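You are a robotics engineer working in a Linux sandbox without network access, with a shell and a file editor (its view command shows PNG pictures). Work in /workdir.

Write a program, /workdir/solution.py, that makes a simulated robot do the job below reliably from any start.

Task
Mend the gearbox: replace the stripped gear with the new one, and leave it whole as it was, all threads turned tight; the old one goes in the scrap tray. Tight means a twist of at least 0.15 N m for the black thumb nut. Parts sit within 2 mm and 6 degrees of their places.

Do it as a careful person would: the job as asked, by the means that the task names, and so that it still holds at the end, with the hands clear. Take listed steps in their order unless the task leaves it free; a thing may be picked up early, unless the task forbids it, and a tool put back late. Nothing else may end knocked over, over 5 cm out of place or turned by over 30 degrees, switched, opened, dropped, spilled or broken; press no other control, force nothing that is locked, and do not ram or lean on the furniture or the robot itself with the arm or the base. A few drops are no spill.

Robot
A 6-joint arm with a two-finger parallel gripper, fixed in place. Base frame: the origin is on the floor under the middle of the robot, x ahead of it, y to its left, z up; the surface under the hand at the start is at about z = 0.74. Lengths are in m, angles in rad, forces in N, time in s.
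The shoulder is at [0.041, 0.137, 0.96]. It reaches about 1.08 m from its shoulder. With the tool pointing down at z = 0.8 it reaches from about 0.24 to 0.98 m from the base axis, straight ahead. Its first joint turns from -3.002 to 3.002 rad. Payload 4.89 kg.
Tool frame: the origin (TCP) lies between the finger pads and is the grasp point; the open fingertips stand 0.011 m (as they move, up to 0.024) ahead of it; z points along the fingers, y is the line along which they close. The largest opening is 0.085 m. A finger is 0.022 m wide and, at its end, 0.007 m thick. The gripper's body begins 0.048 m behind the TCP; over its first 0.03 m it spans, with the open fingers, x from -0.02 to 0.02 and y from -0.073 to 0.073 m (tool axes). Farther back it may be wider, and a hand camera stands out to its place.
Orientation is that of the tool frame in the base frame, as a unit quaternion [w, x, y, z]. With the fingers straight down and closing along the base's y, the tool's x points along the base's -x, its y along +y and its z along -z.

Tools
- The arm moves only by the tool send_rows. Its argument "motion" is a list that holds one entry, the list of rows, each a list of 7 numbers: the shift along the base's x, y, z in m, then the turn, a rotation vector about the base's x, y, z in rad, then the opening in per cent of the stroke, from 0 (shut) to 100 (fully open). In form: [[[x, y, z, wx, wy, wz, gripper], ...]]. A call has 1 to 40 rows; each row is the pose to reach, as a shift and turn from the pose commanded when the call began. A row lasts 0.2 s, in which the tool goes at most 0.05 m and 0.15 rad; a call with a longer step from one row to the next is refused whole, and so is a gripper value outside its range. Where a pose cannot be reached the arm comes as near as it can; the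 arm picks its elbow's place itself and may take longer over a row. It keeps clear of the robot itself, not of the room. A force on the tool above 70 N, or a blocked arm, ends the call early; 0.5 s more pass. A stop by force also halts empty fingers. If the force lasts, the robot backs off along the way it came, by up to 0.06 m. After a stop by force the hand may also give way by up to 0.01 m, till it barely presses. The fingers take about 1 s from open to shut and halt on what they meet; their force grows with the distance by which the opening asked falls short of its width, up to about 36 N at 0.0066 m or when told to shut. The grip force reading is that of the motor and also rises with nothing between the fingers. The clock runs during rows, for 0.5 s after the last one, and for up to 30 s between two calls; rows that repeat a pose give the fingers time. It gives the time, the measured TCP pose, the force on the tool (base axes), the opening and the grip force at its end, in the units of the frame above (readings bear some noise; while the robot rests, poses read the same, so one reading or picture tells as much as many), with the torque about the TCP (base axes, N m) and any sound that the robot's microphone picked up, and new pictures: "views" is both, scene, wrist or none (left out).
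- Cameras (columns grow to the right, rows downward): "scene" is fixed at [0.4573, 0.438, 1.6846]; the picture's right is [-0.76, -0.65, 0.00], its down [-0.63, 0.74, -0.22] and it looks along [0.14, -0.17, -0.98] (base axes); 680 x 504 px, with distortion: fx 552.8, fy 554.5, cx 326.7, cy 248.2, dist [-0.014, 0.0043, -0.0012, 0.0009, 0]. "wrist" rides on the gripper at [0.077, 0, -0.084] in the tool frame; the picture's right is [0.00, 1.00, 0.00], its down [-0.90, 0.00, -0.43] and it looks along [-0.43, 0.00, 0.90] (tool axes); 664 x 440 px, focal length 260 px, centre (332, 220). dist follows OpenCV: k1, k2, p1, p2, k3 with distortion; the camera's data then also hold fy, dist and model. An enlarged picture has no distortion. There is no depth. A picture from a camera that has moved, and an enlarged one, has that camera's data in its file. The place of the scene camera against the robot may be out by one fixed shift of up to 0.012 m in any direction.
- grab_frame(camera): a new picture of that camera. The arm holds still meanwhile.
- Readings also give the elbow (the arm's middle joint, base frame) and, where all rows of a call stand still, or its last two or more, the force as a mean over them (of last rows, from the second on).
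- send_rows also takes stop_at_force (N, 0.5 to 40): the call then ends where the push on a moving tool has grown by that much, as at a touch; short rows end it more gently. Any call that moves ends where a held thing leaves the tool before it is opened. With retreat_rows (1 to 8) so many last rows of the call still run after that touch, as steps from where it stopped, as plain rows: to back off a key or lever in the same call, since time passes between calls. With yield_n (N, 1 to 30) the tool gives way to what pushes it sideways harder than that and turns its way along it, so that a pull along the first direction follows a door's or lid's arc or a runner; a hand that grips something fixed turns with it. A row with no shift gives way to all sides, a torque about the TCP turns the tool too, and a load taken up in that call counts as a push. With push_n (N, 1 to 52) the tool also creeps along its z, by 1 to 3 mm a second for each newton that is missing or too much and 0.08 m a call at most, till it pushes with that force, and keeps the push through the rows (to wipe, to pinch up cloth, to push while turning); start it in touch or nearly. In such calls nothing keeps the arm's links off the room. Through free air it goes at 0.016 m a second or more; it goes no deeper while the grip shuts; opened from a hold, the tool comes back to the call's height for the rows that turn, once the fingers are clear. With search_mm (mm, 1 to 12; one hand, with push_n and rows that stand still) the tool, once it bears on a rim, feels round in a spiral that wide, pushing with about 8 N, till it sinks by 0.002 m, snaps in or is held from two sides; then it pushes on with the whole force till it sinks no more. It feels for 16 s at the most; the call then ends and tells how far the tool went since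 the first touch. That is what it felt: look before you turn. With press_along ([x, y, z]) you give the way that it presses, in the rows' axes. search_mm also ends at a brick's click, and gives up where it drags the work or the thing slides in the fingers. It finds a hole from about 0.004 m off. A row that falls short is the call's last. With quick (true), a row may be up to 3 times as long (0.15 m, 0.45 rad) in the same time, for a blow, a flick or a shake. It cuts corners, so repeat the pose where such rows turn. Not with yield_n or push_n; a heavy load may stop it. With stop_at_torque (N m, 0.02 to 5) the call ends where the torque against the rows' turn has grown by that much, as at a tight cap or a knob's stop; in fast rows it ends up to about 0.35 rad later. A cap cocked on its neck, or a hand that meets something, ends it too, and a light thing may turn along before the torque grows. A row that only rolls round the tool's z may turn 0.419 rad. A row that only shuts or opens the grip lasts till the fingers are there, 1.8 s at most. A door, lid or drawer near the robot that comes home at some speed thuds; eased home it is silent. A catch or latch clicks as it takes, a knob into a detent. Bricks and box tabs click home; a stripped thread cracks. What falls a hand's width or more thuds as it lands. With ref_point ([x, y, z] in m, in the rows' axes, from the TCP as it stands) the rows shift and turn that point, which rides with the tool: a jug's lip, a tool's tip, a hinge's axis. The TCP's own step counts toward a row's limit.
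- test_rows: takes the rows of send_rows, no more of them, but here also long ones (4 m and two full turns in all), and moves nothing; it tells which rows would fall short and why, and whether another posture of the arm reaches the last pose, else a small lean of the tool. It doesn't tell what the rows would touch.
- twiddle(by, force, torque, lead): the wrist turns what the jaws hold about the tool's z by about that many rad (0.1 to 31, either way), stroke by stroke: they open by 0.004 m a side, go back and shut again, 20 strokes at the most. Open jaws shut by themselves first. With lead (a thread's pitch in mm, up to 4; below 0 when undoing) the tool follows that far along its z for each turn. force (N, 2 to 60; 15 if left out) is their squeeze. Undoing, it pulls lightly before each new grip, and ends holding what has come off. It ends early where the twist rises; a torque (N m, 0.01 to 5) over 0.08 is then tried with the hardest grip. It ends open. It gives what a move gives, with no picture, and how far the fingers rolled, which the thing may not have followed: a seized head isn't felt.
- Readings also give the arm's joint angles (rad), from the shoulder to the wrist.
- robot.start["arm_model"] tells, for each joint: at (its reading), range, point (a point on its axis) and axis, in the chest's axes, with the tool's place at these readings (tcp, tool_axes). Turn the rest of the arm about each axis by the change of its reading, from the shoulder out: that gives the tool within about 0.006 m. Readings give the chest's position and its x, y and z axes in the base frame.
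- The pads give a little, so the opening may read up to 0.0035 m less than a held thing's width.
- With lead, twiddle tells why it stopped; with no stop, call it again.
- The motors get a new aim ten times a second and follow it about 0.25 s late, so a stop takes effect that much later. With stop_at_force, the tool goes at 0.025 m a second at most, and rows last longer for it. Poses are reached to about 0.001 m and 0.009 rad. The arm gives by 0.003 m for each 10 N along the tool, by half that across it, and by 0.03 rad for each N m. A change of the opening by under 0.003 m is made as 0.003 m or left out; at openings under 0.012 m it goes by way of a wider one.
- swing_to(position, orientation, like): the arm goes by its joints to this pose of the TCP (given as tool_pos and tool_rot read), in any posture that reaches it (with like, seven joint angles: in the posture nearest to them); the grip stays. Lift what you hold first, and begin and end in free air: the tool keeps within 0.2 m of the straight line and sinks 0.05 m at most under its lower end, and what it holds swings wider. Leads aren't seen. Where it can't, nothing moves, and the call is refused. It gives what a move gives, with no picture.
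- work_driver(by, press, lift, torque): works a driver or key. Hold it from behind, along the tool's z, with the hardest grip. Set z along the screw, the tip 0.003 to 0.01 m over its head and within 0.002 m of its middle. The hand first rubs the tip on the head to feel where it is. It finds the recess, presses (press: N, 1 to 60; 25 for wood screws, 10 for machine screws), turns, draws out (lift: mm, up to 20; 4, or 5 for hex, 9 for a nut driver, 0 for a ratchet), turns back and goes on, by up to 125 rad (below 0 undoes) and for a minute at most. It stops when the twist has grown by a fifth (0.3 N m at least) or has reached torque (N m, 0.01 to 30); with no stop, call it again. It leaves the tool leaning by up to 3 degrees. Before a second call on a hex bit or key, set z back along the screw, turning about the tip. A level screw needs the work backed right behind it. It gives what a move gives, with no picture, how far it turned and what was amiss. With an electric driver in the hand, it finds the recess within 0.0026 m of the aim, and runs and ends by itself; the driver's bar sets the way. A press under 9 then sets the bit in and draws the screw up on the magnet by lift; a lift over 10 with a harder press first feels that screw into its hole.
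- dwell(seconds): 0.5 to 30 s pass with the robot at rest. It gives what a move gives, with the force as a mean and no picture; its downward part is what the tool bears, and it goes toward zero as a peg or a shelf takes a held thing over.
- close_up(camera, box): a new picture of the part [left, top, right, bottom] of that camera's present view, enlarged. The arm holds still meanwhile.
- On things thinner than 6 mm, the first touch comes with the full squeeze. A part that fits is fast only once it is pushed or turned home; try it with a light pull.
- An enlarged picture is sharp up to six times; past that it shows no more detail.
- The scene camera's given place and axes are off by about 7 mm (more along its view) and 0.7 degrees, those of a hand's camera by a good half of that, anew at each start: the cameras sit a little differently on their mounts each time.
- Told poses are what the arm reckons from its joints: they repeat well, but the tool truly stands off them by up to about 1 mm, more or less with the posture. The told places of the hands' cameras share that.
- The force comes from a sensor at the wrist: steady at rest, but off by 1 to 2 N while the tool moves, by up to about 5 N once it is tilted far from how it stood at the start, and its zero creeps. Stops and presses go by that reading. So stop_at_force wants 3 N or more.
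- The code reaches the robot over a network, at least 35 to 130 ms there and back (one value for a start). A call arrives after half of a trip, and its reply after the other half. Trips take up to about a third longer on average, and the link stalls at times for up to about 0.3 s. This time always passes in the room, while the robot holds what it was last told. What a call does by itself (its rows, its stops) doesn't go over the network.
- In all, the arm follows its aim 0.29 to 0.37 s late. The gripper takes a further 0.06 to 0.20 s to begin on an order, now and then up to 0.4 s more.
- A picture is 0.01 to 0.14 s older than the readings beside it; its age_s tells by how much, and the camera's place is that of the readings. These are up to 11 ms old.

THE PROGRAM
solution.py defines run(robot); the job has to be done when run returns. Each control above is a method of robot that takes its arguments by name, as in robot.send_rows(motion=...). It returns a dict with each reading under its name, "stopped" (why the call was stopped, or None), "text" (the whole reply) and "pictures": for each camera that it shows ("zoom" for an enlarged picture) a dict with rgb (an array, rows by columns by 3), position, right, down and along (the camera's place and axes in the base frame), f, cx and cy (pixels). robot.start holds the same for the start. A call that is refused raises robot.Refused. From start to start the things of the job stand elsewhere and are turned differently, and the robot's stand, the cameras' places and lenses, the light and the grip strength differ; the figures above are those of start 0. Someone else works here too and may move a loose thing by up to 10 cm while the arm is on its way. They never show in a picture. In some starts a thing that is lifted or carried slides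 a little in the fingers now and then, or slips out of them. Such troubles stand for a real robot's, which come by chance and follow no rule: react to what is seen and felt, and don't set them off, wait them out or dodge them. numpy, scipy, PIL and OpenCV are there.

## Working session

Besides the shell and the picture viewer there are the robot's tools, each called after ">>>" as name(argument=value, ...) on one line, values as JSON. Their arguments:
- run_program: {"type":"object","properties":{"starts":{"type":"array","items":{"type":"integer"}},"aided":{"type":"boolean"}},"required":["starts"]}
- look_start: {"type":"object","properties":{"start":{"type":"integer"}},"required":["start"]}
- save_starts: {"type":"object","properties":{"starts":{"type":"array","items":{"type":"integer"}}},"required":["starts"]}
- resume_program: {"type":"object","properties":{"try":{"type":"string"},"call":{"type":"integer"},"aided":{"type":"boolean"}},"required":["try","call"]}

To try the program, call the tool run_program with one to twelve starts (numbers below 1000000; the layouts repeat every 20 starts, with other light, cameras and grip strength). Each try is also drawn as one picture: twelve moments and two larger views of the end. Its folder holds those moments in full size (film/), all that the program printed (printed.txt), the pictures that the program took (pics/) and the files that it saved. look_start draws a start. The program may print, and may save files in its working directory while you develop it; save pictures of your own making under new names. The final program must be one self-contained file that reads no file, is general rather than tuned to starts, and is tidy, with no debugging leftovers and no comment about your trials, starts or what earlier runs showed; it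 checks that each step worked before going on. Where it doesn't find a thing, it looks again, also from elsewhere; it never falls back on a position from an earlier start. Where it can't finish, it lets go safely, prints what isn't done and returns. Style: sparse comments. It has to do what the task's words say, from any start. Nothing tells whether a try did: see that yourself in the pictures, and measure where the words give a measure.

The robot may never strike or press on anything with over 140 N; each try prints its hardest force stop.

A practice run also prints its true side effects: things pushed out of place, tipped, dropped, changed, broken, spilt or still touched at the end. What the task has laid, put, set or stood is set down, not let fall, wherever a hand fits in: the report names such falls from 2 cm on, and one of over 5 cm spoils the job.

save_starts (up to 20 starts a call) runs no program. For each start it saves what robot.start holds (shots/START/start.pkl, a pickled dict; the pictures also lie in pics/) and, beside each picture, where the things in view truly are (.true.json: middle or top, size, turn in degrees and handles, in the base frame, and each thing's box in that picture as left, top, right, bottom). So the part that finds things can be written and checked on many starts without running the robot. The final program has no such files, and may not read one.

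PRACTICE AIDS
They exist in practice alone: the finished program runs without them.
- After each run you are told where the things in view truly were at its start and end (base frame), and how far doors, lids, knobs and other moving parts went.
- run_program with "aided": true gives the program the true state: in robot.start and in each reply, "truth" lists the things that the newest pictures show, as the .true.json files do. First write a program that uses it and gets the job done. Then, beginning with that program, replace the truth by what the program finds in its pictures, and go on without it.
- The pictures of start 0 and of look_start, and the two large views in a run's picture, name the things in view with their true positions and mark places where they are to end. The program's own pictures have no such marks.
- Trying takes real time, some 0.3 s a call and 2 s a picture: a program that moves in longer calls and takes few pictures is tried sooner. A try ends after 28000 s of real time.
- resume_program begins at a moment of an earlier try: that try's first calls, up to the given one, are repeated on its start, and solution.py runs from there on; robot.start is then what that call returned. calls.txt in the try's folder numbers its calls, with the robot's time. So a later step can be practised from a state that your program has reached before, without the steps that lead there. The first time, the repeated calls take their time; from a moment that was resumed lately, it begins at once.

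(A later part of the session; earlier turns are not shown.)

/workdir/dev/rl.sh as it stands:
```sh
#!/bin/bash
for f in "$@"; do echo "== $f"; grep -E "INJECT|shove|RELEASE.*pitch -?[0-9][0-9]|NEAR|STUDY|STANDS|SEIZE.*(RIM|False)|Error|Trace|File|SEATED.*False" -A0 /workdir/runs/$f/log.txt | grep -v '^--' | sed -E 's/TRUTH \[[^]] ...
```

>>> run_program(starts=[63,64,66,65,67,68], aided=true)

```text
start 63: the program ran to its end; ended at 1062 s after 518 calls; force stops 0; side effects: none; picture: runs/020_start63/film.png
truly, at the start (base frame, m): new gear middle [0.617, 0.191, 0.757], turned -30.0 degrees; blue gear middle [0.617, 0.34, 0.806], turned -90.0 degrees; red drum gear middle [0.617, 0.303, 0.813], turned -90.0 degrees; top bar middle [0.617, 0.35, 0.824], turned -90.0 degrees; black thumb nut middle [0.617, 0.44, 0.834], turned -90.0 degrees; black thumb nut middle [0.617, 0.26, 0.834], turned -90.0 degrees; stripped gear middle [0.618, 0.376, 0.799], turned -90.0 degrees; scrap top [0.644, 0.536, 0.753], turned -158.0 degrees
truly, at the end (base frame, m): new gear middle [0.617, 0.191, 0.757], turned -30.0 degrees; blue gear middle [0.618, 0.339, 0.806], turned -41.0 degrees; red drum gear middle [0.618, 0.303, 0.813], turned -111.0 degrees; top bar middle [0.526, 0.351, 0.76], turned -89.0 degrees; black thumb nut middle [0.508, 0.5, 0.756], turned -99.0 degrees; black thumb nut middle [0.507, 0.201, 0.756], turned -87.0 degrees; stripped gear middle [0.617, 0.375, 0.799], turned 145.0 degrees; scrap top [0.644, 0.536, 0.753], turned -158.0 degrees; motor pinion middle [0.617, 0.413, 0.794], turned to 182.0 degrees (shut 0.0, open 360.0); gearbox frame middle [0.618, 0.35, 0.793], turned -89.0 degrees; gearbox project board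 middle [0.632, 0.35, 0.75], turned -90.0 degrees; scrap tray middle [0.644, 0.536, 0.759], turned -158.0 degrees; gearbox leaflet middle [0.9, 0.35, 0.873], turned -90.0 degrees
truly, parts that move: motor pinion turns from 0 (shut) to 360 (open) degrees: -0 at the start, -0 to 182 on the way, 182 at the end
The top bar slipped out of the fingers.
The top bar slipped out of the fingers.
The top bar slipped out of the fingers.
The top bar slipped out of the fingers.
The top bar slipped out of the fingers.
The top bar slipped out of the fingers.
The gearbox is mended.

start 64: the program ran to its end; ended at 1291 s after 602 calls; force stops 0; side effects: none; picture: runs/020_start64/film.png
truly, at the start (base frame, m): new gear middle [0.596, 0.175, 0.757], turned 103.0 degrees; blue gear middle [0.617, 0.39, 0.806], turned -90.0 degrees; red drum gear middle [0.617, 0.353, 0.813], turned -90.0 degrees; top bar middle [0.617, 0.4, 0.824], turned -90.0 degrees; black thumb nut middle [0.617, 0.49, 0.834], turned -90.0 degrees; black thumb nut middle [0.617, 0.31, 0.834], turned -90.0 degrees; stripped gear middle [0.618, 0.426, 0.799], turned -90.0 degrees; scrap top [0.642, 0.645, 0.753], turned -90.0 degrees; motor pinion middle [0.617, 0.463, 0.794], turned to -0.0 degrees (shut 0.0, open 360.0); gearbox frame middle [0.617, 0.4, 0.793], turned -90.0 degrees; gearbox project board middle [0.632, 0.4, 0.75], turned -90.0 degrees
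truly, at the end (base frame, m): new gear middle [0.596, 0.175, 0.757], turned 103.0 degrees; blue gear middle [0.617, 0.389, 0.806], turned -91.0 degrees; red drum gear middle [0.617, 0.353, 0.813], turned -90.0 degrees; top bar middle [0.527, 0.4, 0.76], turned -89.0 degrees; black thumb nut middle [0.506, 0.55, 0.756], turned -104.0 degrees; black thumb nut middle [0.507, 0.25, 0.756], turned -93.0 degrees; stripped gear middle [0.619, 0.426, 0.799], turned -91.0 degrees; scrap top [0.642, 0.645, 0.753], turned -90.0 degrees; motor pinion middle [0.617, 0.462, 0.794], turned to 0.4 degrees (shut 0.0, open 360.0); gearbox frame middle [0.617, 0.399, 0.793], turned -90.0 degrees; gearbox project board middle [0.632, 0.399, 0.75], turned -90.0 degrees; gearbox leaflet middle [0.907, 0.416, 0.873], turned -90.0 degrees; scrap tray middle [0.642, 0.645, 0.759], turned -90.0 degrees
truly, parts that move: motor pinion turns from 0 (shut) to 360 (open) degrees: -0 at the start, -0 to 0.4 on the way, 0.4 at the end
The top bar slipped out of the fingers.
The top bar slipped out of the fingers.
The top bar slipped out of the fingers.
The top bar slipped out of the fingers.
The top bar slipped out of the fingers.
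The gearbox is mended.

start 66: the program ran to its end; ended at 971 s after 474 calls; force stops 0; side effects: none; picture: runs/020_start66/film.png
truly, at the start (base frame, m): new gear middle [0.667, 0.165, 0.757], turned -139.0 degrees; blue gear middle [0.617, 0.44, 0.806], turned -90.0 degrees; red drum gear middle [0.617, 0.403, 0.813], turned -90.0 degrees; top bar middle [0.617, 0.45, 0.824], turned -90.0 degrees; black thumb nut middle [0.617, 0.54, 0.834], turned -90.0 degrees; black thumb nut middle [0.617, 0.36, 0.834], turned -90.0 degrees; stripped gear middle [0.618, 0.476, 0.799], turned -90.0 degrees; scrap top [0.642, 0.695, 0.753], turned -90.0 degrees; motor pinion middle [0.617, 0.513, 0.794], turned to -0.0 degrees (shut 0.0, open 360.0); gearbox frame middle [0.617, 0.45, 0.793], turned -90.0 degrees; gearbox project board middle [0.632, 0.45, 0.75], turned -90.0 degrees
truly, at the end (base frame, m): new gear middle [0.667, 0.165, 0.757], turned -139.0 degrees; blue gear middle [0.618, 0.44, 0.806], turned -87.0 degrees; red drum gear middle [0.618, 0.403, 0.813], turned -91.0 degrees; top bar middle [0.526, 0.45, 0.76], turned -90.0 degrees; black thumb nut middle [0.513, 0.599, 0.756], turned -107.0 degrees; black thumb nut middle [0.511, 0.21, 0.756], turned -88.0 degrees; stripped gear middle [0.619, 0.476, 0.799], turned -91.0 degrees; scrap top [0.642, 0.695, 0.753], turned -90.0 degrees; motor pinion middle [0.617, 0.513, 0.794], turned to -0.0 degrees (shut 0.0, open 360.0); gearbox frame middle [0.618, 0.45, 0.793], turned -89.0 degrees; gearbox project board middle [0.632, 0.45, 0.75], turned -90.0 degrees; gearbox leaflet middle [0.9, 0.45, 0.873], turned -90.0 degrees; scrap tray middle [0.642, 0.695, 0.759],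 turned -90.0 degrees
truly, parts that move: motor pinion turns from 0 (shut) to 360 (open) degrees: -0 at the start, -0 to -0 on the way, -0 at the end
The top bar slipped out of the fingers.
The top bar slipped out of the fingers.
The top bar slipped out of the fingers.
The top bar slipped out of the fingers.
The gearbox is mended.

start 65: the program ran to its end; ended at 1240 s after 625 calls; force stops 0; side effects: none; picture: runs/020_start65/film.png
truly, at the start (base frame, m): new gear middle [0.657, 0.083, 0.757], turned -90.0 degrees; blue gear middle [0.617, 0.34, 0.806], turned -90.0 degrees; red drum gear middle [0.617, 0.303, 0.813], turned -90.0 degrees; top bar middle [0.617, 0.35, 0.824], turned -90.0 degrees; black thumb nut middle [0.617, 0.44, 0.834], turned -90.0 degrees; black thumb nut middle [0.617, 0.26, 0.834], turned -90.0 degrees; stripped gear middle [0.618, 0.376, 0.799], turned -90.0 degrees; scrap top [0.598, 0.526, 0.753], turned -7.0 degrees
truly, at the end (base frame, m): new gear middle [0.657, 0.083, 0.757], turned -90.0 degrees; blue gear middle [0.617, 0.34, 0.806], turned -89.0 degrees; red drum gear middle [0.617, 0.303, 0.813], turned -91.0 degrees; top bar middle [0.563, 0.369, 0.772], turned -100.0 degrees; black thumb nut middle [0.505, 0.5, 0.756], turned -100.0 degrees; black thumb nut middle [0.508, 0.2, 0.756], turned -86.0 degrees; stripped gear middle [0.619, 0.376, 0.799], turned -89.0 degrees; scrap top [0.598, 0.526, 0.753], turned -7.0 degrees; motor pinion middle [0.617, 0.413, 0.794], turned to 0.0 degrees (shut 0.0, open 360.0); gearbox frame middle [0.617, 0.35, 0.793], turned -90.0 degrees; gearbox project board middle [0.632, 0.35, 0.75], turned -90.0 degrees; scrap tray middle [0.598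, 0.526, 0.759], turned -7.0 degrees; gearbox leaflet middle [0.9, 0.35, 0.873], turned -90.0 degrees
truly, parts that move: motor pinion turns from 0 (shut) to 360 (open) degrees: -0 at the start, -0 to -0 on the way, 0 at the end
The top bar slipped out of the fingers.
The top bar slipped out of the fingers.
The top bar slipped out of the fingers.
The top bar slipped out of the fingers.
The top bar slipped out of the fingers.
The top bar slipped out of the fingers.
Stopped: the top bar is not in sight. Not done: again.

start 67: the program ran to its end; ended at 2281 s after 1007 calls; force stops 0; side effects: gb bar was dropped, not set down; picture: runs/020_start67/film.png
truly, at the start (base frame, m): new gear middle [0.569, 0.148, 0.757], turned 31.0 degrees; blue gear middle [0.617, 0.34, 0.806], turned -90.0 degrees; red drum gear middle [0.617, 0.303, 0.813], turned -90.0 degrees; top bar middle [0.617, 0.35, 0.824], turned -90.0 degrees; black thumb nut middle [0.617, 0.44, 0.834], turned -90.0 degrees; black thumb nut middle [0.617, 0.26, 0.834], turned -90.0 degrees; stripped gear middle [0.618, 0.376, 0.799], turned -90.0 degrees; scrap top [0.642, 0.595, 0.753], turned -90.0 degrees
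truly, at the end (base frame, m): new gear middle [0.569, 0.148, 0.757], turned 31.0 degrees; blue gear middle [0.617, 0.34, 0.806], turned -90.0 degrees; red drum gear middle [0.617, 0.304, 0.813], turned -89.0 degrees; top bar middle [0.526, 0.349, 0.76], turned -90.0 degrees; black thumb nut middle [0.506, 0.5, 0.756], turned -101.0 degrees; black thumb nut middle [0.508, 0.199, 0.756], turned -88.0 degrees; stripped gear middle [0.619, 0.376, 0.799], turned -90.0 degrees; scrap top [0.642, 0.595, 0.753], turned -90.0 degrees; motor pinion middle [0.617, 0.413, 0.794], turned to -3.3 degrees (shut 0.0, open 360.0); gearbox frame middle [0.617, 0.35, 0.793], turned -90.0 degrees; gearbox project board middle [0.632, 0.35, 0.75], turned -90.0 degrees; gearbox leaflet middle [0.9, 0.359, 0.873], turned -90.0 degrees; scrap tray middle [0.642, 0.595, 0.759], turned -90.0 degrees
truly, parts that move: motor pinion turns from 0 (shut) to 360 (open) degrees: -0 at the start, -3.3 to -0 on the way, -3.3 at the end
The top bar slipped out of the fingers.
The top bar slipped out of the fingers.
The top bar slipped out of the fingers.
The top bar slipped out of the fingers.
The top bar slipped out of the fingers.
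The top bar slipped out of the fingers.
The top bar slipped out of the fingers.
The top bar slipped out of the fingers.
The top bar slipped out of the fingers.
The top bar slipped out of the fingers.
The top bar slipped out of the fingers.
The top bar slipped out of the fingers.
The gearbox is mended.

start 68: the program ran to its end; ended at 1184 s after 563 calls; force stops 0; side effects: none; picture: runs/020_start68/film.png
truly, at the start (base frame, m): new gear middle [0.713, 0.282, 0.757], turned 95.0 degrees; blue gear middle [0.717, 0.44, 0.806], turned -90.0 degrees; red drum gear middle [0.717, 0.404, 0.813], turned -90.0 degrees; top bar middle [0.717, 0.45, 0.824], turned -90.0 degrees; black thumb nut middle [0.717, 0.54, 0.834], turned -90.0 degrees; black thumb nut middle [0.717, 0.36, 0.834], turned -90.0 degrees; stripped gear middle [0.718, 0.477, 0.799], turned -90.0 degrees; scrap top [0.742, 0.695, 0.753], turned -90.0 degrees; teal club t-shirt middle [0.719, -0.081, 0.772], its own corners (two of the hem, then the upper outer ends) [[0.715, -0.002, 0.741], [0.723, -0.074, 0.741], [0.621, -0.13, 0.741], [0.796, -0.026, 0.741]], the middle of its top edge [0.697, -0.164, 0.745], 20% lying open
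truly, at the end (base frame, m): new gear middle [0.713, 0.282, 0.757], turned 95.0 degrees; blue gear middle [0.717, 0.44, 0.806], turned -90.0 degrees; red drum gear middle [0.717, 0.404, 0.813], turned -90.0 degrees; top bar middle [0.626, 0.45, 0.76], turned -90.0 degrees; black thumb nut middle [0.608, 0.6, 0.756], turned -104.0 degrees; black thumb nut middle [0.608, 0.3, 0.756], turned -93.0 degrees; stripped gear middle [0.719, 0.477, 0.799], turned -91.0 degrees; scrap top [0.742, 0.695, 0.753], turned -90.0 degrees; motor pinion middle [0.717, 0.513, 0.794], turned to -0.1 degrees (shut 0.0, open 360.0); gearbox frame middle [0.717, 0.45, 0.793], turned -90.0 degrees; gearbox project board middle [0.732, 0.45, 0.75], turned -90.0 degrees; gearbox leaflet middle [1.0, 0.45, 0.873], turned -90.0 degrees; scrap tray middle [0.742, 0.695, 0.759], turned -90.0 degrees
truly, parts that move: motor pinion turns from 0 (shut) to 360 (open) degrees: -0 at the start, -0.1 to -0 on the way, -0.1 at the end
The top bar slipped out of the fingers.
The top bar slipped out of the fingers.
The top bar slipped out of the fingers.
The top bar slipped out of the fingers.
The top bar slipped out of the fingers.
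The gearbox is mended.
```

```bash
cd /workdir; dev/rl.sh 020_start63 020_start65 020_start67 | cut -c1-125
```

```text
== 020_start63
[116 230s] INJECT top bar taking off 0.43
[126 244s] NEAR top bar 1.49 tilt 11 guess off 52 T tilt 0 err [-0.2, 0.5, -0.4]
[134 262s] NEAR top bar 1.69 tilt 0 guess off 1 T tilt 0 err [-0.4, -0.2, 0.8]
[136 274s] STUDY top bar at [1, -40, 12] tilt 0
[136 274s] STANDS False
[136 274s] >> shove top bar
[149 297s] NEAR top bar 1.65 tilt 1 guess off 2 T tilt 0 err [0.0, -0.4, 0.7]
[151 309s] STUDY top bar at [40, -38, 12] tilt 1
[151 309s] STANDS False
[155 322s] SEIZE top bar RIM True yaw 4 pitch 0 roll 0 at [136, -32, 37] width 0.0241
[165 334s] NEAR top bar 0.80 tilt 1 guess off 62 T tilt 178 err [6.6, -39.6, 1.1]
[173 356s] NEAR top bar 1.30 tilt 2 guess off 21 T tilt 178 err [3.3, -19.2, 0.7]
[181 375s] NEAR top bar 1.56 tilt 179 guess off 19 T tilt 178 err [-0.3, -0.3, 0.8]
[183 389s] STUDY top bar at [106, -18, 21] tilt 179
[183 389s] STANDS False
[189 411s] SEIZE top bar RIM True yaw -170 pitch 64 roll -0 at [214, 1, 34] width 0.0241
[195 434s] RELEASE yaw -2 pitch -85 roll 0 at [265, 114, 91]
[205 446s] NEAR top bar 1.84 tilt 0 guess off 16 T tilt 0 err [-0.1, 0.7, 0.6]
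[207 451s] STUDY top bar at [147, 113, 0] tilt 0
[207 451s] STANDS True
[213 466s] INJECT top bar fitting 0.96
[223 481s] NEAR top bar 1.83 tilt 2 guess off 5 T tilt 0 err [0.2, 0.4, 0.8]
[225 485s] STUDY top bar at [3, -88, 9] tilt 2
[225 485s] STANDS False
[229 498s] SEIZE top bar RIM True yaw -0 pitch 0 roll 0 at [3, -88, 34] width 0.0241
[242 521s] NEAR top bar 1.84 tilt 1 guess off 0 T tilt 0 err [-0.1, 0.6, 0.7]
[244 526s] STUDY top bar at [202, 113, 0] tilt 1
[244 526s] STANDS True
[285 594s] INJECT top bar taking off 0.69
[295 608s] NEAR top bar 1.87 tilt 1 guess off 37 T tilt 0 err [-0.1, -0.0, 0.6]
[303 619s] NEAR top bar 1.87 tilt 1 guess off 0 T tilt 0 err [0.1, -0.2, 1.3]
[305 624s] STUDY top bar at [-1, -56, 1] tilt 1
[305 624s] STANDS False
[305 624s] >> shove top bar
[318 648s] NEAR top bar 1.87 tilt 0 guess off 2 T tilt 0 err [-0.4, 0.5, 0.7]
[320 653s] STUDY top bar at [-41, -56, 0] tilt 0
[320 653s] STANDS False
[324 667s] SEIZE top bar RIM True yaw -0 pitch 0 roll 0 at [-137, -56, 25] width 0.0241
[337 690s] NEAR top bar 1.84 tilt 2 guess off 0 T tilt 0 err [-0.0, 0.6, 1.2]
[339 695s] STUDY top bar at [203, 110, 1] tilt 2
[339 695s] STANDS False
[343 709s] SEIZE top bar RIM True yaw 0 pitch -0 roll 0 at [203, 110, 25] width 0.0241
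[356 735s] NEAR top bar 1.82 tilt 0 guess off 0 T tilt 0 err [0.1, 0.3, 0.9]
[358 740s] STUDY top bar at [143, 90, 1] tilt 0
[358 740s] STANDS True
[377 783s] INJECT top bar fitting 0.49
[387 801s] NEAR top bar 0.47 tilt 150 guess off 32 T tilt 25 err [88.9, -4.3, -27.8]
[397 824s] NEAR top bar 1.39 tilt 24 guess off 20 T tilt 25 err [0.0, 0.5, -0.7]
[399 838s] STUDY top bar at [-8, -58, 40] tilt 24
[399 838s] STANDS False
[403 850s] SEIZE top bar RIM True yaw -87 pitch -2 roll 0 at [-8, -59, 59] width 0.0244
[408 864s] RELEASE yaw -0 pitch 20 roll -0 at [198, 110, 26]
[418 877s] NEAR top bar 1.83 tilt 1 guess off 0 T tilt 0 err [-0.0, 0.3, 1.0]
[420 882s] STUDY top bar at [203, 110, 1] tilt 1
[420 882s] STANDS True
[438 915s] SEATED ('top bar', False, [-2.0, -0.2, 0.0, 0.0, 0.0, 2.9])
[448 928s] INJECT top bar taking off 0.68
[458 942s] NEAR top bar 1.84 tilt 3 guess off 36 T tilt 0 err [-0.4, 0.5, 0.9]
[466 954s] NEAR top bar 1.86 tilt 2 guess off 0 T tilt 0 err [-0.3, 0.4, 1.0]
[468 958s] STUDY top bar at [0, -57, 1] tilt 2
[468 958s] STANDS False
[468 958s] >> shove top bar
[481 982s] NEAR top bar 1.85 tilt 3 guess off 2 T tilt 0 err [0.2, 0.3, 0.4]
[483 987s] STUDY top bar at [-40, -58, 0] tilt 3
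[483 987s] STANDS False
[487 1001s] SEIZE top bar RIM True yaw -1 pitch 0 roll 0 at [-136, -56, 24] width 0.0241
[500 1025s] NEAR top bar 1.84 tilt 1 guess off 0 T tilt 0 err [0.3, 0.4, 1.0]
[502 1030s] STUDY top bar at [203, 109, 1] tilt 1
[502 1030s] STANDS True
== 020_start65
[116 227s] INJECT top bar taking off 0.7
[126 240s] NEAR top bar 1.52 tilt 22 guess off 32 T tilt 24 err [-0.7, -0.7, -0.5]
[134 258s] NEAR top bar 1.62 tilt 22 guess off 0 T tilt 24 err [-0.8, -0.8, -0.2]
[136 271s] STUDY top bar at [-1, -59, 5] tilt 22
[136 271s] STANDS False
[136 271s] >> shove top bar
[149 294s] NEAR top bar 1.86 tilt 1 guess off 3 T tilt 0 err [-1.0, -0.2, 0.2]
[151 299s] STUDY top bar at [28, -57, 0] tilt 1
[151 299s] STANDS False
[155 313s] SEIZE top bar RIM True yaw 0 pitch 0 roll 0 at [124, -56, 25] width 0.0241
[168 336s] NEAR top bar 1.84 tilt 1 guess off 0 T tilt 0 err [-0.4, -0.0, 0.5]
[170 341s] STUDY top bar at [206, 107, 1] tilt 1
[170 341s] STANDS True
[176 356s] INJECT top bar fitting 0.98
[186 371s] NEAR top bar 1.82 tilt 0 guess off 1 T tilt 0 err [-0.7, 0.0, 0.5]
[188 376s] STUDY top bar at [-1, -90, 10] tilt 0
[188 376s] STANDS True
[207 417s] INJECT top bar fitting 0.49
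[217 430s] NEAR top bar 1.09 tilt 4 guess off 56 T tilt 0 err [0.7, -1.0, 5.8]
[225 448s] NEAR top bar 1.86 tilt 1 guess off 1 T tilt 0 err [-0.4, -0.2, 0.6]
[227 452s] STUDY top bar at [4, -57, 1] tilt 1
[227 452s] STANDS False
[227 452s] >> shove top bar
[240 475s] NEAR top bar 1.85 tilt 0 guess off 2 T tilt 0 err [-0.6, -0.1, 0.3]
[242 479s] STUDY top bar at [28, -56, 1] tilt 0
[242 479s] STANDS False
[246 493s] SEIZE top bar RIM True yaw 0 pitch 0 roll 0 at [124, -56, 25] width 0.0241
[259 515s] NEAR top bar 1.84 tilt 1 guess off 0 T tilt 0 err [-0.8, -0.3, 0.6]
[261 520s] STUDY top bar at [206, 106, 1] tilt 1
[261 520s] STANDS True
[289 560s] INJECT top bar taking off 0.3
[299 574s] NEAR top bar 1.84 tilt 180 guess off 13 T tilt 180 err [-0.7, -0.6, 0.7]
[301 578s] STUDY top bar at [-12, -85, 15] tilt 180
[301 578s] STANDS False
[307 599s] SEIZE top bar RIM True yaw 166 pitch 65 roll 0 at [66, -104, 31] width 0.0241
[313 621s] RELEASE yaw -1 pitch -80 roll 0 at [242, 106, 86]
[323 633s] NEAR top bar 1.85 tilt 1 guess off 12 T tilt 0 err [-0.4, 0.0, 0.2]
[325 638s] STUDY top bar at [178, 106, 0] tilt 1
[325 638s] STANDS True
[344 680s] INJECT top bar fitting 1.0
[354 695s] NEAR top bar 0.33 tilt 14 guess off 32 T tilt 0 err [102.5, 3.2, 0.9]
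[364 719s] NEAR top bar 1.84 tilt 0 guess off 2 T tilt 0 err [-0.2, -0.4, 0.3]
[366 724s] STUDY top bar at [2, -74, 9] tilt 0
[366 724s] STANDS False
[372 743s] SEIZE top bar RIM True yaw -174 pitch -45 roll 0 at [-103, -85, 35] width 0.0241
[379 764s] RELEASE yaw -180 pitch -45 roll -0 at [41, 106, 26]
[389 777s] NEAR top bar 1.85 tilt 1 guess off 0 T tilt 0 err [-0.2, -0.3, 0.3]
[391 782s] STUDY top bar at [146, 106, 1] tilt 1
[391 782s] STANDS True
[419 822s] INJECT top bar taking off 0.3
[429 835s] NEAR top bar 0.81 tilt 124 guess off 57 T tilt 96 err [20.0, -19.4, -4.2]
[437 856s] NEAR top bar 0.56 tilt 133 guess off 1 T tilt 96 err [21.1, -19.4, -4.6]
[447 880s] NEAR top bar -0.07 tilt 17 guess off 15 T tilt 96 err [46.8, -153.9, -14.4]
[455 893s] NEAR top bar 0.72 tilt 155 guess off 23 T tilt 96 err [-114.4, 232.6, -21.9]
[463 914s] NEAR top bar 0.70 tilt 153 guess off 14 T tilt 96 err [-113.9, 218.1, -24.0]
[473 937s] NEAR top bar 0.69 tilt 149 guess off 39 T tilt 96 err [-114.3, -324.7, -26.3]
[481 955s] NEAR top bar 0.70 tilt 154 guess off 29 T tilt 96 err [-114.1, -296.1, -24.6]
[489 974s] NEAR top bar 0.70 tilt 151 guess off 22 T tilt 96 err [-113.7, -273.8, -23.8]
[497 994s] NEAR top bar 0.71 tilt 160 guess off 3 T tilt 96 err [-114.9, -275.8, -23.1]
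[507 1015s] NEAR top bar -0.07 tilt 139 guess off 14 T tilt 96 err [64.6, -247.4, -21.0]
[517 1030s] NEAR top bar 0.47 tilt 128 guess off 7 T tilt 96 err [84.5, -21.2, -5.2]
[529 1059s] NEAR top bar 0.30 tilt 169 guess off 42 T tilt 96 err [25.0, 59.6, -9.9]
[539 1076s] NEAR top bar 0.35 tilt 22 guess off 28 T tilt 96 err [81.8, -17.2, -10.2]
[541 1089s] STUDY top bar at [0, -34, 21] tilt 124
[541 1089s] STANDS False
[541 1089s] >> shove top bar
[552 1108s] NEAR top bar 0.55 tilt 132 guess off 1 T tilt 96 err [22.0, -19.2, -4.7]
[562 1129s] NEAR top bar -0.07 tilt 17 guess off 15 T tilt 96 err [49.0, -152.4, -17.5]
[570 1141s] NEAR top bar 0.07 tilt 31 guess off 22 T tilt 96 err [83.2, 61.5, -10.8]
[580 1154s] NEAR top bar -0.07 tilt 59 guess off 9 T tilt 96 err [65.9, -246.9, -21.2]
[592 1172s] NEAR top bar 0.46 tilt 127 guess off 7 T tilt 96 err [85.7, -21.2, -5.3]
[604 1199s] NEAR top bar 0.28 tilt 166 guess off 39 T tilt 96 err [26.7, 61.9, -7.6]
[614 1214s] NEAR top bar -0.03 tilt 96 guess off 27 T tilt 96 err [69.5, -250.0, -21.2]
[622 1227s] NEAR top bar 0.34 tilt 160 guess off 30 T tilt 96 err [82.7, -17.7, -10.1]
== 020_start67
[116 244s] INJECT top bar taking off 0.14
[126 258s] NEAR top bar 1.85 tilt 179 guess off 36 T tilt 180 err [0.4, 0.8, 0.4]
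[134 271s] NEAR top bar 1.86 tilt 179 guess off 0 T tilt 180 err [0.3, 1.0, 0.5]
[136 276s] STUDY top bar at [-11, -57, 5] tilt 179
[136 276s] STANDS False
[136 276s] >> shove top bar
[149 301s] NEAR top bar 1.85 tilt 179 guess off 2 T tilt 180 err [0.4, 0.5, 0.8]
[151 306s] STUDY top bar at [-50, -57, 6] tilt 179
[151 306s] STANDS False
[155 320s] SEIZE top bar RIM True yaw -180 pitch 0 roll 0 at [-119, -57, 25] width 0.0239
[168 347s] NEAR top bar 1.83 tilt 180 guess off 1 T tilt 180 err [0.7, 0.8, 0.7]
[170 352s] STUDY top bar at [212, 105, 5] tilt 180
[170 352s] STANDS False
[184 378s] NEAR top bar 1.82 tilt 179 guess off 1 T tilt 180 err [0.0, 0.9, 0.9]
[186 382s] STUDY top bar at [212, 105, 6] tilt 179
[186 382s] STANDS False
[190 397s] SEIZE top bar RIM True yaw 0 pitch -0 roll 0 at [212, 105, 25] width 0.0239
[203 425s] NEAR top bar 1.82 tilt 180 guess off 0 T tilt 180 err [0.7, 0.4, 0.6]
[205 430s] STUDY top bar at [152, 85, 5] tilt 180
[205 430s] STANDS False
[211 453s] SEIZE top bar RIM True yaw 180 pitch 65 roll -0 at [232, 85, 21] width 0.0239
[217 476s] RELEASE yaw -1 pitch -80 roll 0 at [249, 124, 85]
[227 489s] NEAR top bar 1.84 tilt 0 guess off 9 T tilt 0 err [0.0, 0.3, 1.2]
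[229 494s] STUDY top bar at [182, 124, 1] tilt 0
[229 494s] STANDS True
[235 510s] INJECT top bar fitting 0.79
[245 526s] NEAR top bar 1.12 tilt 14 guess off 35 T tilt 166 err [-10.1, 36.2, -1.9]
[253 546s] NEAR top bar 1.20 tilt 14 guess off 21 T tilt 166 err [-4.4, 16.0, -1.0]
[261 566s] NEAR top bar 1.60 tilt 167 guess off 15 T tilt 166 err [-0.3, 1.3, 0.4]
[263 579s] STUDY top bar at [49, -51, 15] tilt 167
[263 579s] STANDS False
[267 593s] SEIZE top bar RIM True yaw -164 pitch 1 roll 0 at [141, -24, 35] width 0.0244
[280 620s] NEAR top bar 1.82 tilt 179 guess off 1 T tilt 180 err [0.6, 0.8, 0.7]
[282 625s] STUDY top bar at [212, 104, 6] tilt 179
[282 625s] STANDS False
[286 639s] SEIZE top bar RIM True yaw -0 pitch -0 roll -0 at [212, 104, 25] width 0.0239
[299 668s] NEAR top bar 1.81 tilt 180 guess off 0 T tilt 180 err [-0.1, 0.5, 0.8]
[301 672s] STUDY top bar at [152, 84, 6] tilt 180
[301 672s] STANDS False
[307 696s] SEIZE top bar RIM True yaw 180 pitch 65 roll -0 at [232, 84, 21] width 0.0239
[313 719s] RELEASE yaw 0 pitch -80 roll -0 at [249, 124, 85]
[323 732s] NEAR top bar 1.84 tilt 0 guess off 9 T tilt 0 err [0.2, 0.6, 0.9]
[325 738s] STUDY top bar at [181, 125, 1] tilt 0
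[325 738s] STANDS True
[344 783s] INJECT top bar fitting 0.51
[354 798s] NEAR top bar 1.51 tilt 158 guess off 57 T tilt 156 err [-0.2, 0.7, 0.1]
[362 818s] NEAR top bar 1.62 tilt 157 guess off 0 T tilt 156 err [-0.2, 0.7, -0.1]
[364 831s] STUDY top bar at [9, -57, 10] tilt 157
[364 831s] STANDS False
[364 831s] >> shove top bar
[377 856s] NEAR top bar 1.85 tilt 180 guess off 2 T tilt 180 err [0.1, 0.7, 0.6]
[379 861s] STUDY top bar at [28, -57, 5] tilt 180
[379 861s] STANDS False
[383 875s] SEIZE top bar RIM True yaw 180 pitch -0 roll -0 at [124, -57, 25] width 0.0239
[396 902s] NEAR top bar 1.83 tilt 180 guess off 1 T tilt 180 err [0.8, 0.5, 0.6]
[398 907s] STUDY top bar at [212, 104, 5] tilt 180
[398 907s] STANDS False
[402 922s] SEIZE top bar RIM True yaw -0 pitch -0 roll -0 at [212, 104, 25] width 0.0239
[415 950s] NEAR top bar 1.82 tilt 180 guess off 0 T tilt 180 err [0.2, 0.2, 0.5]
[417 955s] STUDY top bar at [153, 85, 5] tilt 180
[417 955s] STANDS False
[423 978s] SEIZE top bar RIM True yaw 180 pitch 65 roll -0 at [233, 84, 21] width 0.0239
[429 1001s] RELEASE yaw 1 pitch -80 roll -0 at [249, 124, 85]
[439 1015s] NEAR top bar 1.84 tilt 1 guess off 11 T tilt 0 err [0.1, 0.8, 0.6]
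[441 1019s] STUDY top bar at [184, 124, 0] tilt 1
[441 1019s] STANDS True
[457 1046s] NEAR top bar 1.84 tilt 1 guess off 8 T tilt 0 err [0.3, 1.1, 0.6]
[459 1051s] STUDY top bar at [184, 133, 0] tilt 1
[459 1051s] STANDS True
[487 1096s] INJECT top bar taking off 0.2
[497 1111s] NEAR top bar 1.76 tilt 176 guess off 28 T tilt 177 err [0.4, 0.7, 0.2]
[505 1124s] NEAR top bar 1.75 tilt 177 guess off 0 T tilt 177 err [0.3, 1.1, -0.0]
[507 1129s] STUDY top bar at [-10, -65, 16] tilt 176
[507 1129s] STANDS False
[511 1143s] SEIZE top bar RIM True yaw -166 pitch -1 roll 0 at [-104, -87, 34] width 0.0239
[524 1170s] NEAR top bar 1.83 tilt 179 guess off 0 T tilt 180 err [0.3, 0.9, 0.8]
[526 1174s] STUDY top bar at [212, 105, 6] tilt 179
[526 1174s] STANDS False
[530 1189s] SEIZE top bar RIM True yaw -0 pitch 0 roll -0 at [212, 105, 25] width 0.0239
[543 1217s] NEAR top bar 1.81 tilt 180 guess off 1 T tilt 180 err [0.6, 0.8, 0.9]
[545 1222s] STUDY top bar at [152, 85, 6] tilt 180
[545 1222s] STANDS False
[551 1245s] SEIZE top bar RIM True yaw -180 pitch 65 roll -0 at [232, 85, 21] width 0.0239
[562 1261s] NEAR top bar 0.79 tilt 1 guess off 46 T tilt 180 err [-46.0, 25.7, 0.7]
[570 1280s] NEAR top bar 1.31 tilt 1 guess off 37 T tilt 180 err [-13.3, 8.2, 0.1]
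[578 1299s] NEAR top bar 1.70 tilt 178 guess off 16 T tilt 180 err [0.5, 1.0, 0.5]
[580 1310s] STUDY top bar at [280, 172, 5] tilt 178
[580 1310s] STANDS False
[584 1326s] SEIZE top bar RIM True yaw -118 pitch 0 roll 0 at [265, 143, 25] width 0.0239
[597 1351s] NEAR top bar 1.83 tilt 179 guess off 1 T tilt 180 err [0.5, 0.6, 0.9]
[599 1356s] STUDY top bar at [212, 105, 6] tilt 179
[599 1356s] STANDS False
[603 1370s] SEIZE top bar RIM True yaw -0 pitch 0 roll -0 at [212, 105, 25] width 0.0239
[616 1398s] NEAR top bar 1.82 tilt 180 guess off 1 T tilt 180 err [0.3, 1.4, 0.6]
[618 1403s] STUDY top bar at [152, 85, 5] tilt 180
[618 1403s] STANDS False
[634 1434s] NEAR top bar 1.82 tilt 180 guess off 2 T tilt 180 err [-0.1, 0.7, 0.8]
[636 1439s] STUDY top bar at [153, 85, 6] tilt 180
[636 1439s] STANDS False
[642 1462s] SEIZE top bar RIM True yaw -180 pitch 65 roll -0 at [233, 86, 21] width 0.0239
[648 1485s] RELEASE yaw -0 pitch -80 roll 0 at [249, 124, 85]
[658 1498s] NEAR top bar 1.84 tilt 1 guess off 10 T tilt 0 err [0.1, 0.9, 0.5]
[660 1504s] STUDY top bar at [182, 125, 0] tilt 1
[660 1504s] STANDS True
[679 1549s] INJECT top bar fitting 0.83
[689 1564s] NEAR top bar 0.53 tilt 154 guess off 50 T tilt 143 err [1.0, 0.0, 0.1]
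[699 1587s] NEAR top bar 1.11 tilt 157 guess off 3 T tilt 143 err [0.9, 0.3, -0.4]
[701 1601s] STUDY top bar at [8, -50, 11] tilt 157
[701 1601s] STANDS False
[704 1610s] SEIZE top bar RIM False yaw 180 pitch 40 roll 0 at [117, -49, 28] width 0.0384
[714 1625s] NEAR top bar 1.14 tilt 157 guess off 0 T tilt 143 err [0.6, 0.6, -0.3]
[716 1638s] STUDY top bar at [8, -50, 11] tilt 157
[716 1638s] STANDS False
[719 1647s] SEIZE top bar RIM False yaw -0 pitch -40 roll 0 at [117, -50, 28] width 0.0384
[729 1661s] NEAR top bar 1.14 tilt 157 guess off 0 T tilt 143 err [0.7, 0.3, -0.4]
[731 1673s] STUDY top bar at [8, -50, 11] tilt 157
[731 1673s] STANDS False
[731 1673s] >> shove top bar
[744 1698s] NEAR top bar 1.82 tilt 177 guess off 33 T tilt 180 err [-0.4, 0.5, 0.9]
[752 1710s] NEAR top bar 1.84 tilt 179 guess off 1 T tilt 180 err [-0.2, 0.9, 0.8]
[754 1716s] STUDY top bar at [16, -55, 6] tilt 179
[754 1716s] STANDS False
[760 1740s] SEIZE top bar RIM True yaw 180 pitch 65 roll -0 at [128, -55, 21] width 0.0239
[767 1766s] RELEASE yaw 1 pitch -85 roll -0 at [260, 104, 86]
[777 1779s] NEAR top bar 1.83 tilt 1 guess off 9 T tilt 0 err [0.6, 0.6, 0.8]
[779 1785s] STUDY top bar at [162, 105, 1] tilt 1
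[779 1785s] STANDS True
[795 1810s] NEAR top bar 1.84 tilt 0 guess off 1 T tilt 0 err [0.4, 1.0, 0.7]
[797 1815s] STUDY top bar at [162, 105, 0] tilt 0
[797 1815s] STANDS True
[825 1861s] INJECT top bar taking off 0.16
[835 1876s] NEAR top bar 0.14 tilt 29 guess off 53 T tilt 6 err [-38.3, 7.2, -25.0]
[845 1892s] NEAR top bar 1.61 tilt 6 guess off 28 T tilt 6 err [0.1, 1.2, -0.2]
[853 1914s] NEAR top bar 1.54 tilt 6 guess off 0 T tilt 6 err [0.2, 1.2, -0.4]
[855 1928s] STUDY top bar at [0, -1, 82] tilt 6
[855 1928s] STANDS False
[859 1936s] SEIZE top bar RIM True yaw 1 pitch -5 roll 0 at [2, -1, 101] width 0.0239
[872 1959s] NEAR top bar 1.84 tilt 1 guess off 0 T tilt 0 err [-0.0, 1.3, 1.0]
[874 1964s] STUDY top bar at [213, 104, 1] tilt 1
[874 1964s] STANDS False
[878 1979s] SEIZE top bar RIM True yaw -0 pitch 0 roll 0 at [213, 104, 25] width 0.0239
[891 2007s] NEAR top bar 1.81 tilt 0 guess off 1 T tilt 0 err [0.4, 0.2, 0.7]
[893 2012s] STUDY top bar at [152, 85, 0] tilt 0
[893 2012s] STANDS True
[909 2041s] NEAR top bar 0.61 tilt 115 guess off 27 T tilt 173 err [-85.0, 64.1, 7.4]
[917 2062s] NEAR top bar 0.69 tilt 132 guess off 14 T tilt 173 err [-82.6, 77.6, 5.0]
[927 2087s] NEAR top bar 1.79 tilt 173 guess off 3 T tilt 173 err [0.3, 0.4, 0.5]
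[929 2093s] STUDY top bar at [77, 51, 16] tilt 173
[929 2093s] STANDS False
[933 2107s] SEIZE top bar RIM True yaw -50 pitch 1 roll 0 at [57, 75, 28] width 0.0239
[946 2131s] NEAR top bar 1.83 tilt 179 guess off 0 T tilt 180 err [0.1, 0.3, 0.5]
[948 2136s] STUDY top bar at [213, 104, 5] tilt 179
[948 2136s] STANDS False
[952 2151s] SEIZE top bar RIM True yaw -0 pitch -0 roll -0 at [213, 104, 25] width 0.0239
[965 2179s] NEAR top bar 1.81 tilt 180 guess off 0 T tilt 180 err [0.2, 0.7, 0.9]
[967 2184s] STUDY top bar at [152, 85, 6] tilt 180
[967 2184s] STANDS False
[973 2207s] SEIZE top bar RIM True yaw 180 pitch 65 roll -0 at [232, 84, 21] width 0.0239
[979 2229s] RELEASE yaw 0 pitch -80 roll -0 at [249, 124, 85]
[989 2243s] NEAR top bar 1.84 tilt 0 guess off 9 T tilt 0 err [-0.1, 1.0, 0.4]
[991 2247s] STUDY top bar at [182, 124, 0] tilt 0
[991 2247s] STANDS True
```

```bash
cd /workdir && grep -nE "^\[(17[0-5]|44[0-9]|55[0-3]|61[89]|62[0-5]|78[0-6]|89[3-9]|900) " runs/020_start67/log.txt | cut -c1-330; echo; grep -E "^\[4(2[0-9]|3[0-9]) " runs/020_start63/log.txt | cut -c1-220
```

```text
217:[170 352s]   close_up {'camera': 'wrist', 'box': [0, 0, 664, 440]}
218:[170 352s] STUDY top bar at [212, 105, 5] tilt 180
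219:[170 352s] STANDS False
220:[171 355s]   rows 7 [80.8, -219.5, -144.8] 1.57 45 {'quick': True} -> [0.7227, 0.1383, 0.884] [-0.3, 0.5, 1.4] 0.01 0.038 -1.564  
221:[172 361s]   rows 23 [0.0, 0.2, -110.0] 0.0 45 {'stop_at_force': 8} -> [0.7232, 0.1389, 0.7739] [-0.1, -0.3, 1.5] 0.02 0.038 -1.56  
222:[173 362s]   rows 1 [0.0, 0.0, 0.0] 0.0 0 {} -> [0.7231, 0.1389, 0.7739] [0.2, -0.1, 1.6] 0.0 0.0239 -1.569  
223:[173 362s] >> lift top bar
224:[174 366s]   rows 22 [0.0, 0.0, 109.9] 0.0 0 {'stop_at_force': 12} -> [0.7225, 0.1392, 0.8524] [0.1, 0.1, 0.3] 0.03 0.0 -1.569 stopped in row 16: the held thing left the tool; the commanded pose is now the measured one 
225:[175 367s]   rows 1 [0.0, 0.0, 0.0] 0.0 0 {} -> [0.7226, 0.1392, 0.8524] [-0.2, -0.1, 0.3] 0.02 0.0 -1.569  
226:[175 367s] >> pick top bar
590:[440 1019s]   rows 9 [-54.5, 180.3, 125.1] -2.86 100 {'quick': True} -> [0.6417, 0.3584, 1.0288] [0.8, 0.2, 0.4] 0.01 0.0853 0.358  
591:[441 1019s]   close_up {'camera': 'wrist', 'box': [0, 0, 664, 440]}
592:[441 1019s] STUDY top bar at [184, 124, 0] tilt 1
593:[441 1019s] STANDS True
594:[442 1022s]   rows 9 [100.0, -191.5, -145.0] 1.57 45 {'quick': True} -> [0.7424, 0.1667, 0.8839] [0.5, 1.5, 1.7] 0.0 0.038 -1.522  
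595:[443 1022s]   close_up {'camera': 'wrist', 'box': [117, 19, 553, 308]}
596:[443 1022s] RECOG top bar lying 1.0 moved [0.1, -0.0, 0.0, 0.0, 0.0, 0.3] tilt 0 yaw -90.0 TRUTH [0.742, 0.166, 0.751] yaw -90.0 tilt 0 err [0.0, 0.8, 0.2]
597:[444 1023s]   rows 1 [-0.1, -0.0, -0.1] 0.0 45 {} -> [0.7423, 0.1668, 0.8839] [0.3, 1.3, 1.5] 0.02 0.038 -1.52  
598:[445 1029s]   rows 23 [-0.1, -0.0, -110.3] 0.0 45 {'stop_at_force': 8} -> [0.7414, 0.1664, 0.7731] [1.0, 1.4, 1.3] 0.01 0.038 -1.52  
599:[446 1030s]   rows 1 [0.0, 0.0, 0.0] 0.0 0 {} -> [0.7414, 0.1664, 0.7734] [1.1, 1.4, 1.2] 0.02 0.0239 -1.52  
600:[446 1030s] >> lift top bar
601:[447 1034s]   rows 23 [0.0, 0.0, 110.3] 0.0 0 {'stop_at_force': 12} -> [0.7417, 0.1667, 0.8547] [0.1, 1.0, 0.4] -0.01 0.0 -1.52 stopped in row 18: the held thing left the tool; the commanded pose is now the measured one 
602:[448 1035s]   rows 1 [0.0, 0.0, 0.0] 0.0 0 {} -> [0.7419, 0.1667, 0.8547] [0.5, 0.9, 0.5] -0.02 0.0 -1.52  
603:[448 1035s] >> pick top bar
604:[449 1037s]   rows 3 [0.0, 0.0, 29.0] 0.0 0 {} -> [0.7417, 0.1667, 0.884] [0.4, 0.5, 0.3] -0.01 0.0 -1.52  
750:[550 1239s]   rows 26 [0.0, 0.0, 127.3] 0.0 0 {'stop_at_force': 12} -> [0.7025, 0.1188, 0.8972] [0.6, 3.3, -3.5] 0.02 0.0239 0.834  
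751:[551 1245s]   rows 26 [0.2, -0.1, 127.4] 0.0 0 {'stop_at_force': 12} -> [0.7033, 0.1183, 1.0245] [0.2, 3.7, -3.2] 0.0 0.0239 0.817  
752:[551 1245s] SEIZE top bar RIM True yaw -180 pitch 65 roll -0 at [232, 85, 21] width 0.0239
753:[551 1245s] >> lay_down top bar
754:[552 1248s]   rows 8 [0.0, 0.0, 0.0] 0.0 0 {} -> [0.7037, 0.1184, 1.0249] [0.0, 1.8, 0.4] 0.01 0.0239 1.538  
755:[553 1251s]   rows 22 [38.2, -16.7, 0.0] 3.13 0 {} -> [0.7201, 0.1111, 1.0252] [-0.8, 1.3, 1.0] 0.0 0.0 0.117 stopped in row 10: the held thing left the tool; the commanded pose is now the measured one ['heard: thud']
840:[618 1403s]   close_up {'camera': 'wrist', 'box': [0, 0, 664, 440]}
841:[618 1403s] STUDY top bar at [152, 85, 5] tilt 180
842:[618 1403s] STANDS False
843:[619 1406s]   rows 8 [60.7, -239.0, -145.1] -1.57 45 {'quick': True} -> [0.703, 0.1189, 0.8834] [0.7, 1.6, 0.8] 0.0 0.0384 1.548  
844:[620 1408s]   rows 3 [-0.1, 0.1, 0.1] 0.0 45 {'quick': True} -> [0.7025, 0.1192, 0.8845] [0.7, 3.2, -2.7] 0.04 0.0384 0.84  
845:[621 1413s]   rows 23 [0.1, 0.0, -113.9] 0.0 45 {'stop_at_force': 8} -> [0.7033, 0.1193, 0.7696] [1.1, 2.5, -2.3] 0.1 0.0384 0.831  
846:[622 1414s]   rows 1 [0.0, 0.0, 0.0] 0.0 0 {} -> [0.7032, 0.1193, 0.7696] [0.6, 2.7, -1.9] 0.07 0.0239 0.833  
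847:[622 1414s] >> lift top bar
848:[623 1416s]   rows 26 [0.0, 0.0, 127.2] 0.0 0 {'stop_at_force': 12} -> [0.7031, 0.1193, 0.802] [0.5, 3.0, -2.6] -0.01 0.0 0.833 stopped in row 7: the held thing left the tool; the commanded pose is now the measured one 
849:[624 1417s]   rows 1 [0.0, 0.0, 0.0] 0.0 0 {} -> [0.7032, 0.1193, 0.8022] [0.6, 3.0, -2.7] -0.01 0.0 0.831  
850:[624 1417s] >> pick top bar
851:[625 1419s]   rows 7 [0.0, 0.0, 81.7] 0.0 0 {} -> [0.7027, 0.1191, 0.884] [0.2, 3.0, -3.0] -0.03 0.0 0.833  
1057:[780 1787s]   rows 8 [80.7, -169.8, -145.0] 1.57 45 {'quick': True} -> [0.723, 0.1885, 0.8837] [-0.4, 1.9, 1.0] 0.0 0.0384 -1.494  
1058:[781 1787s]   close_up {'camera': 'wrist', 'box': [118, 19, 554, 308]}
1059:[781 1787s] RECOG top bar lying 1.0 moved [0.2, -0.1, 0.0, 0.0, 0.0, 0.6] tilt 0 yaw -89.9 TRUTH [0.722, 0.188, 0.751] yaw -90.0 tilt 0 err [0.5, 0.5, 0.2]
1060:[782 1788s]   rows 1 [-0.2, -0.1, 0.0] 0.0 45 {} -> [0.7231, 0.1885, 0.8837] [-0.5, 1.7, 0.9] 0.0 0.0384 -1.492  
1061:[783 1794s]   rows 23 [-0.2, -0.0, -110.2] -0.0 45 {'stop_at_force': 8} -> [0.7225, 0.1882, 0.7733] [0.3, 1.3, 1.7] 0.02 0.0384 -1.494  
1062:[784 1796s]   rows 1 [0.0, 0.0, 0.0] 0.0 0 {} -> [0.7225, 0.1882, 0.7733] [0.0, 1.5, 1.4] 0.02 0.0239 -1.494  
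1063:[784 1796s] >> lift top bar
1064:[785 1797s]   rows 23 [0.0, 0.0, 110.3] 0.0 0 {'stop_at_force': 12} -> [0.7223, 0.188, 0.803] [0.1, 2.3, 1.0] -0.03 0.0 -1.494 stopped in row 7: the held thing left the tool; the commanded pose is now the measured one 
1065:[786 1798s]   rows 1 [0.0, 0.0, 0.0] 0.0 0 {} -> [0.7224, 0.188, 0.8029] [0.1, 1.7, 1.0] -0.03 0.0 -1.494  
1066:[786 1798s] >> pick top bar
1216:[893 2012s]   close_up {'camera': 'wrist', 'box': [0, 0, 664, 440]}
1217:[893 2012s] STUDY top bar at [152, 85, 0] tilt 0
1218:[893 2012s] STANDS True
1219:[894 2015s]   rows 8 [60.5, -159.0, -145.0] 1.58 45 {'quick': True} -> [0.7021, 0.1988, 0.8841] [0.6, 1.9, 0.7] 0.03 0.0384 -1.475  
1220:[895 2015s]   close_up {'camera': 'wrist', 'box': [118, 19, 553, 308]}
1221:[895 2015s] RECOG top bar lying 1.0 moved [-0.0, 0.3, 0.0, 0.0, 0.0, -0.9] tilt 0 yaw 90.2 TRUTH [0.702, 0.199, 0.751] yaw 90.0 tilt 0 err [0.0, 0.2, 0.2]
1222:[896 2016s]   rows 1 [-0.3, 0.1, -0.1] -0.0 45 {} -> [0.7021, 0.1989, 0.8842] [0.4, 1.8, 0.5] 0.02 0.0384 -1.475  
1223:[897 2022s]   rows 23 [-0.0, 0.1, -110.3] 0.0 45 {'stop_at_force': 8} -> [0.7028, 0.1994, 0.7737] [0.5, 2.1, 0.4] 0.02 0.0384 -1.475  
1224:[898 2023s]   rows 1 [0.0, 0.0, 0.0] 0.0 0 {} -> [0.7029, 0.1995, 0.7736] [0.6, 1.8, 0.8] 0.04 0.0239 -1.473  
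1225:[898 2023s] >> lift top bar
1226:[899 2029s]   rows 23 [0.0, 0.0, 110.1] 0.0 0 {'stop_at_force': 12} -> [0.7021, 0.1996, 0.8839] [1.2, 1.4, 0.4] -0.06 0.0239 -1.473  
1227:[899 2029s] SEIZE top bar  True yaw -0 pitch 0 roll 0 at [152, 84, 25] width 0.0239
1228:[899 2029s] >> park top bar
1229:[900 2030s]   rows 7 [-175.2, 151.2, -0.1] 0.01 0 {} -> [0.572, 0.3119, 0.8836] [0.6, 1.8, 0.4] -0.03 0.0 -1.257 stopped in row 5: the held thing left the tool; the commanded pose is now the measured one 

[420 882s]   close_up {'camera': 'wrist', 'box': [0, 0, 664, 440]}
[420 882s] STUDY top bar at [203, 110, 1] tilt 1
[420 882s] STANDS True
[421 884s]   rows 9 [102.4, -198.6, -145.0] 1.57 45 {'quick': True} -> [0.73, 0.1472, 0.8836] [0.0, 0.8, 0.3] -0.02 0.0384 -1.564  
[422 884s]   close_up {'camera': 'wrist', 'box': [113, 24, 534, 303]}
[422 884s] RECOG top bar lying 1.0 moved [0.1, -0.1, 0.0, 0.0, 0.0, -0.7] tilt 0 yaw 90.7 TRUTH [0.73, 0.148, 0.751] yaw 91.0 tilt 0 err [0.0, 0.3, 0.3]
[423 885s]   rows 1 [0.1, 0.4, 0.1] -0.0 45 {} -> [0.7299, 0.1486, 0.8836] [0.3, 0.3, -0.2] -0.03 0.0384 -1.562  
[424 890s]   rows 23 [0.0, -0.1, -110.1] 0.0 45 {'stop_at_force': 8} -> [0.7301, 0.1486, 0.7741] [0.3, -0.2, -0.4] -0.01 0.0384 -1.562  
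[425 892s]   rows 1 [0.0, 0.0, 0.0] 0.0 0 {} -> [0.7301, 0.1486, 0.7742] [0.1, 0.0, 0.8] 0.0 0.0241 -1.562  
[425 892s] >> lift top bar
[426 897s]   rows 23 [0.0, 0.0, 110.0] 0.0 0 {'stop_at_force': 12} -> [0.7301, 0.148, 0.8839] [0.6, -0.3, -1.4] -0.02 0.0241 -1.562  
[426 897s] SEIZE top bar  True yaw 0 pitch 0 roll 0 at [203, 110, 25] width 0.0241
[426 897s] >> seat top bar
[427 903s]   rows 24 [-112.1, 213.6, -0.0] -3.14 0 {} -> [0.6175, 0.3616, 0.8832] [0.4, -0.1, -0.9] -0.02 0.0241 1.93  
[428 903s]   close_up {'camera': 'wrist', 'box': [12, 0, 623, 405]}
[428 903s] RECOG top bar held 0.9 moved [-0.2, 0.1, 0.5, -0.1, 8.3, -0.6] tilt 11 yaw -89.3 TRUTH [0.618, 0.362, 0.861] yaw -89.0 tilt 0 err [-0.4, 0.1, -0.2]
[428 903s] MEASURE_GRIP [0.5, -0.2, -24.9, 15.2, 2.4, -3141.1]
[429 903s]   close_up {'camera': 'wrist', 'box': [173, 55, 478, 257]}
[429 903s] SURVEY [618.21, 349.77, np.float64(-1560.7)]
[430 904s]   rows 1 [0.2, -12.4, 0.2] -0.0 0 {} -> [0.6181, 0.3498, 0.8845] [0.3, 0.3, -1.0] -0.02 0.0241 1.918  
[431 905s]   rows 4 [-0.0, -0.1, -17.3] -0.0 0 {'stop_at_force': 7} -> [0.6181, 0.3497, 0.8666] [0.3, -0.1, -0.8] -0.01 0.0241 1.918  
[432 908s]   rows 13 [-0.0, -0.1, -26.0] -0.0 0 {'stop_at_force': 4} -> [0.618, 0.3495, 0.847] [-0.2, -0.4, 0.3] -0.01 0.0241 1.915 stopped in row 13: the force on the tool changed by as much as was asked; the commanded 
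[432 908s] LOWER height 0.3 off [0. 0.] yaw 2
[433 910s]   rows 1 [0.0, 0.0, 0.0] 0.0 45 {} -> [0.618, 0.3495, 0.847] [-0.1, -0.1, 0.3] -0.03 0.0384 1.915  
[433 910s] RELEASE yaw -180 pitch -0 roll 0 at [0, 0, 98]
[434 911s]   rows 4 [0.0, 0.0, 36.8] 0.0 45 {} -> [0.6182, 0.3497, 0.8836] [0.7, 0.0, -0.6] -0.02 0.0384 1.915  
[435 914s]   rows 10 [0.3, -11.8, 0.1] 3.14 45 {'quick': True} -> [0.6186, 0.3373, 0.884] [0.3, 0.7, -0.1] -0.02 0.0384 -1.244  
[436 914s]   close_up {'camera': 'wrist', 'box': [174, 56, 478, 257]}
[436 914s] SURVEY [618.23, 348.23, np.float64(-1561.4)]
[437 915s]   rows 3 [-0.2, 10.6, -0.1] -0.0 45 {} -> [0.6177, 0.3484, 0.8832] [0.6, 0.0, 0.0] -0.02 0.0384 -1.227  
[438 915s]   close_up {'camera': 'wrist', 'box': [44, 0, 595, 365]}
[438 915s] RECOG top bar lying 0.91 moved [-2.0, -0.2, 0.0, 0.0, 0.0, 2.9] tilt 0 yaw -89.3 TRUTH [0.618, 0.35, 0.824] yaw -89.0 tilt 0 err [0.0, 0.2, 0.3]
[438 915s] SEATED ('top bar', False, [-2.0, -0.2, 0.0, 0.0, 0.0, 2.9])
[438 915s] >> take_off top bar
[439 917s]   rows 5 [9.4, -1.4, 145.2] -1.57 100 {'quick': True} -> [0.6273, 0.3467, 1.0289] [0.5, 0.0, -0.6] -0.03 0.0848 0.333  
```

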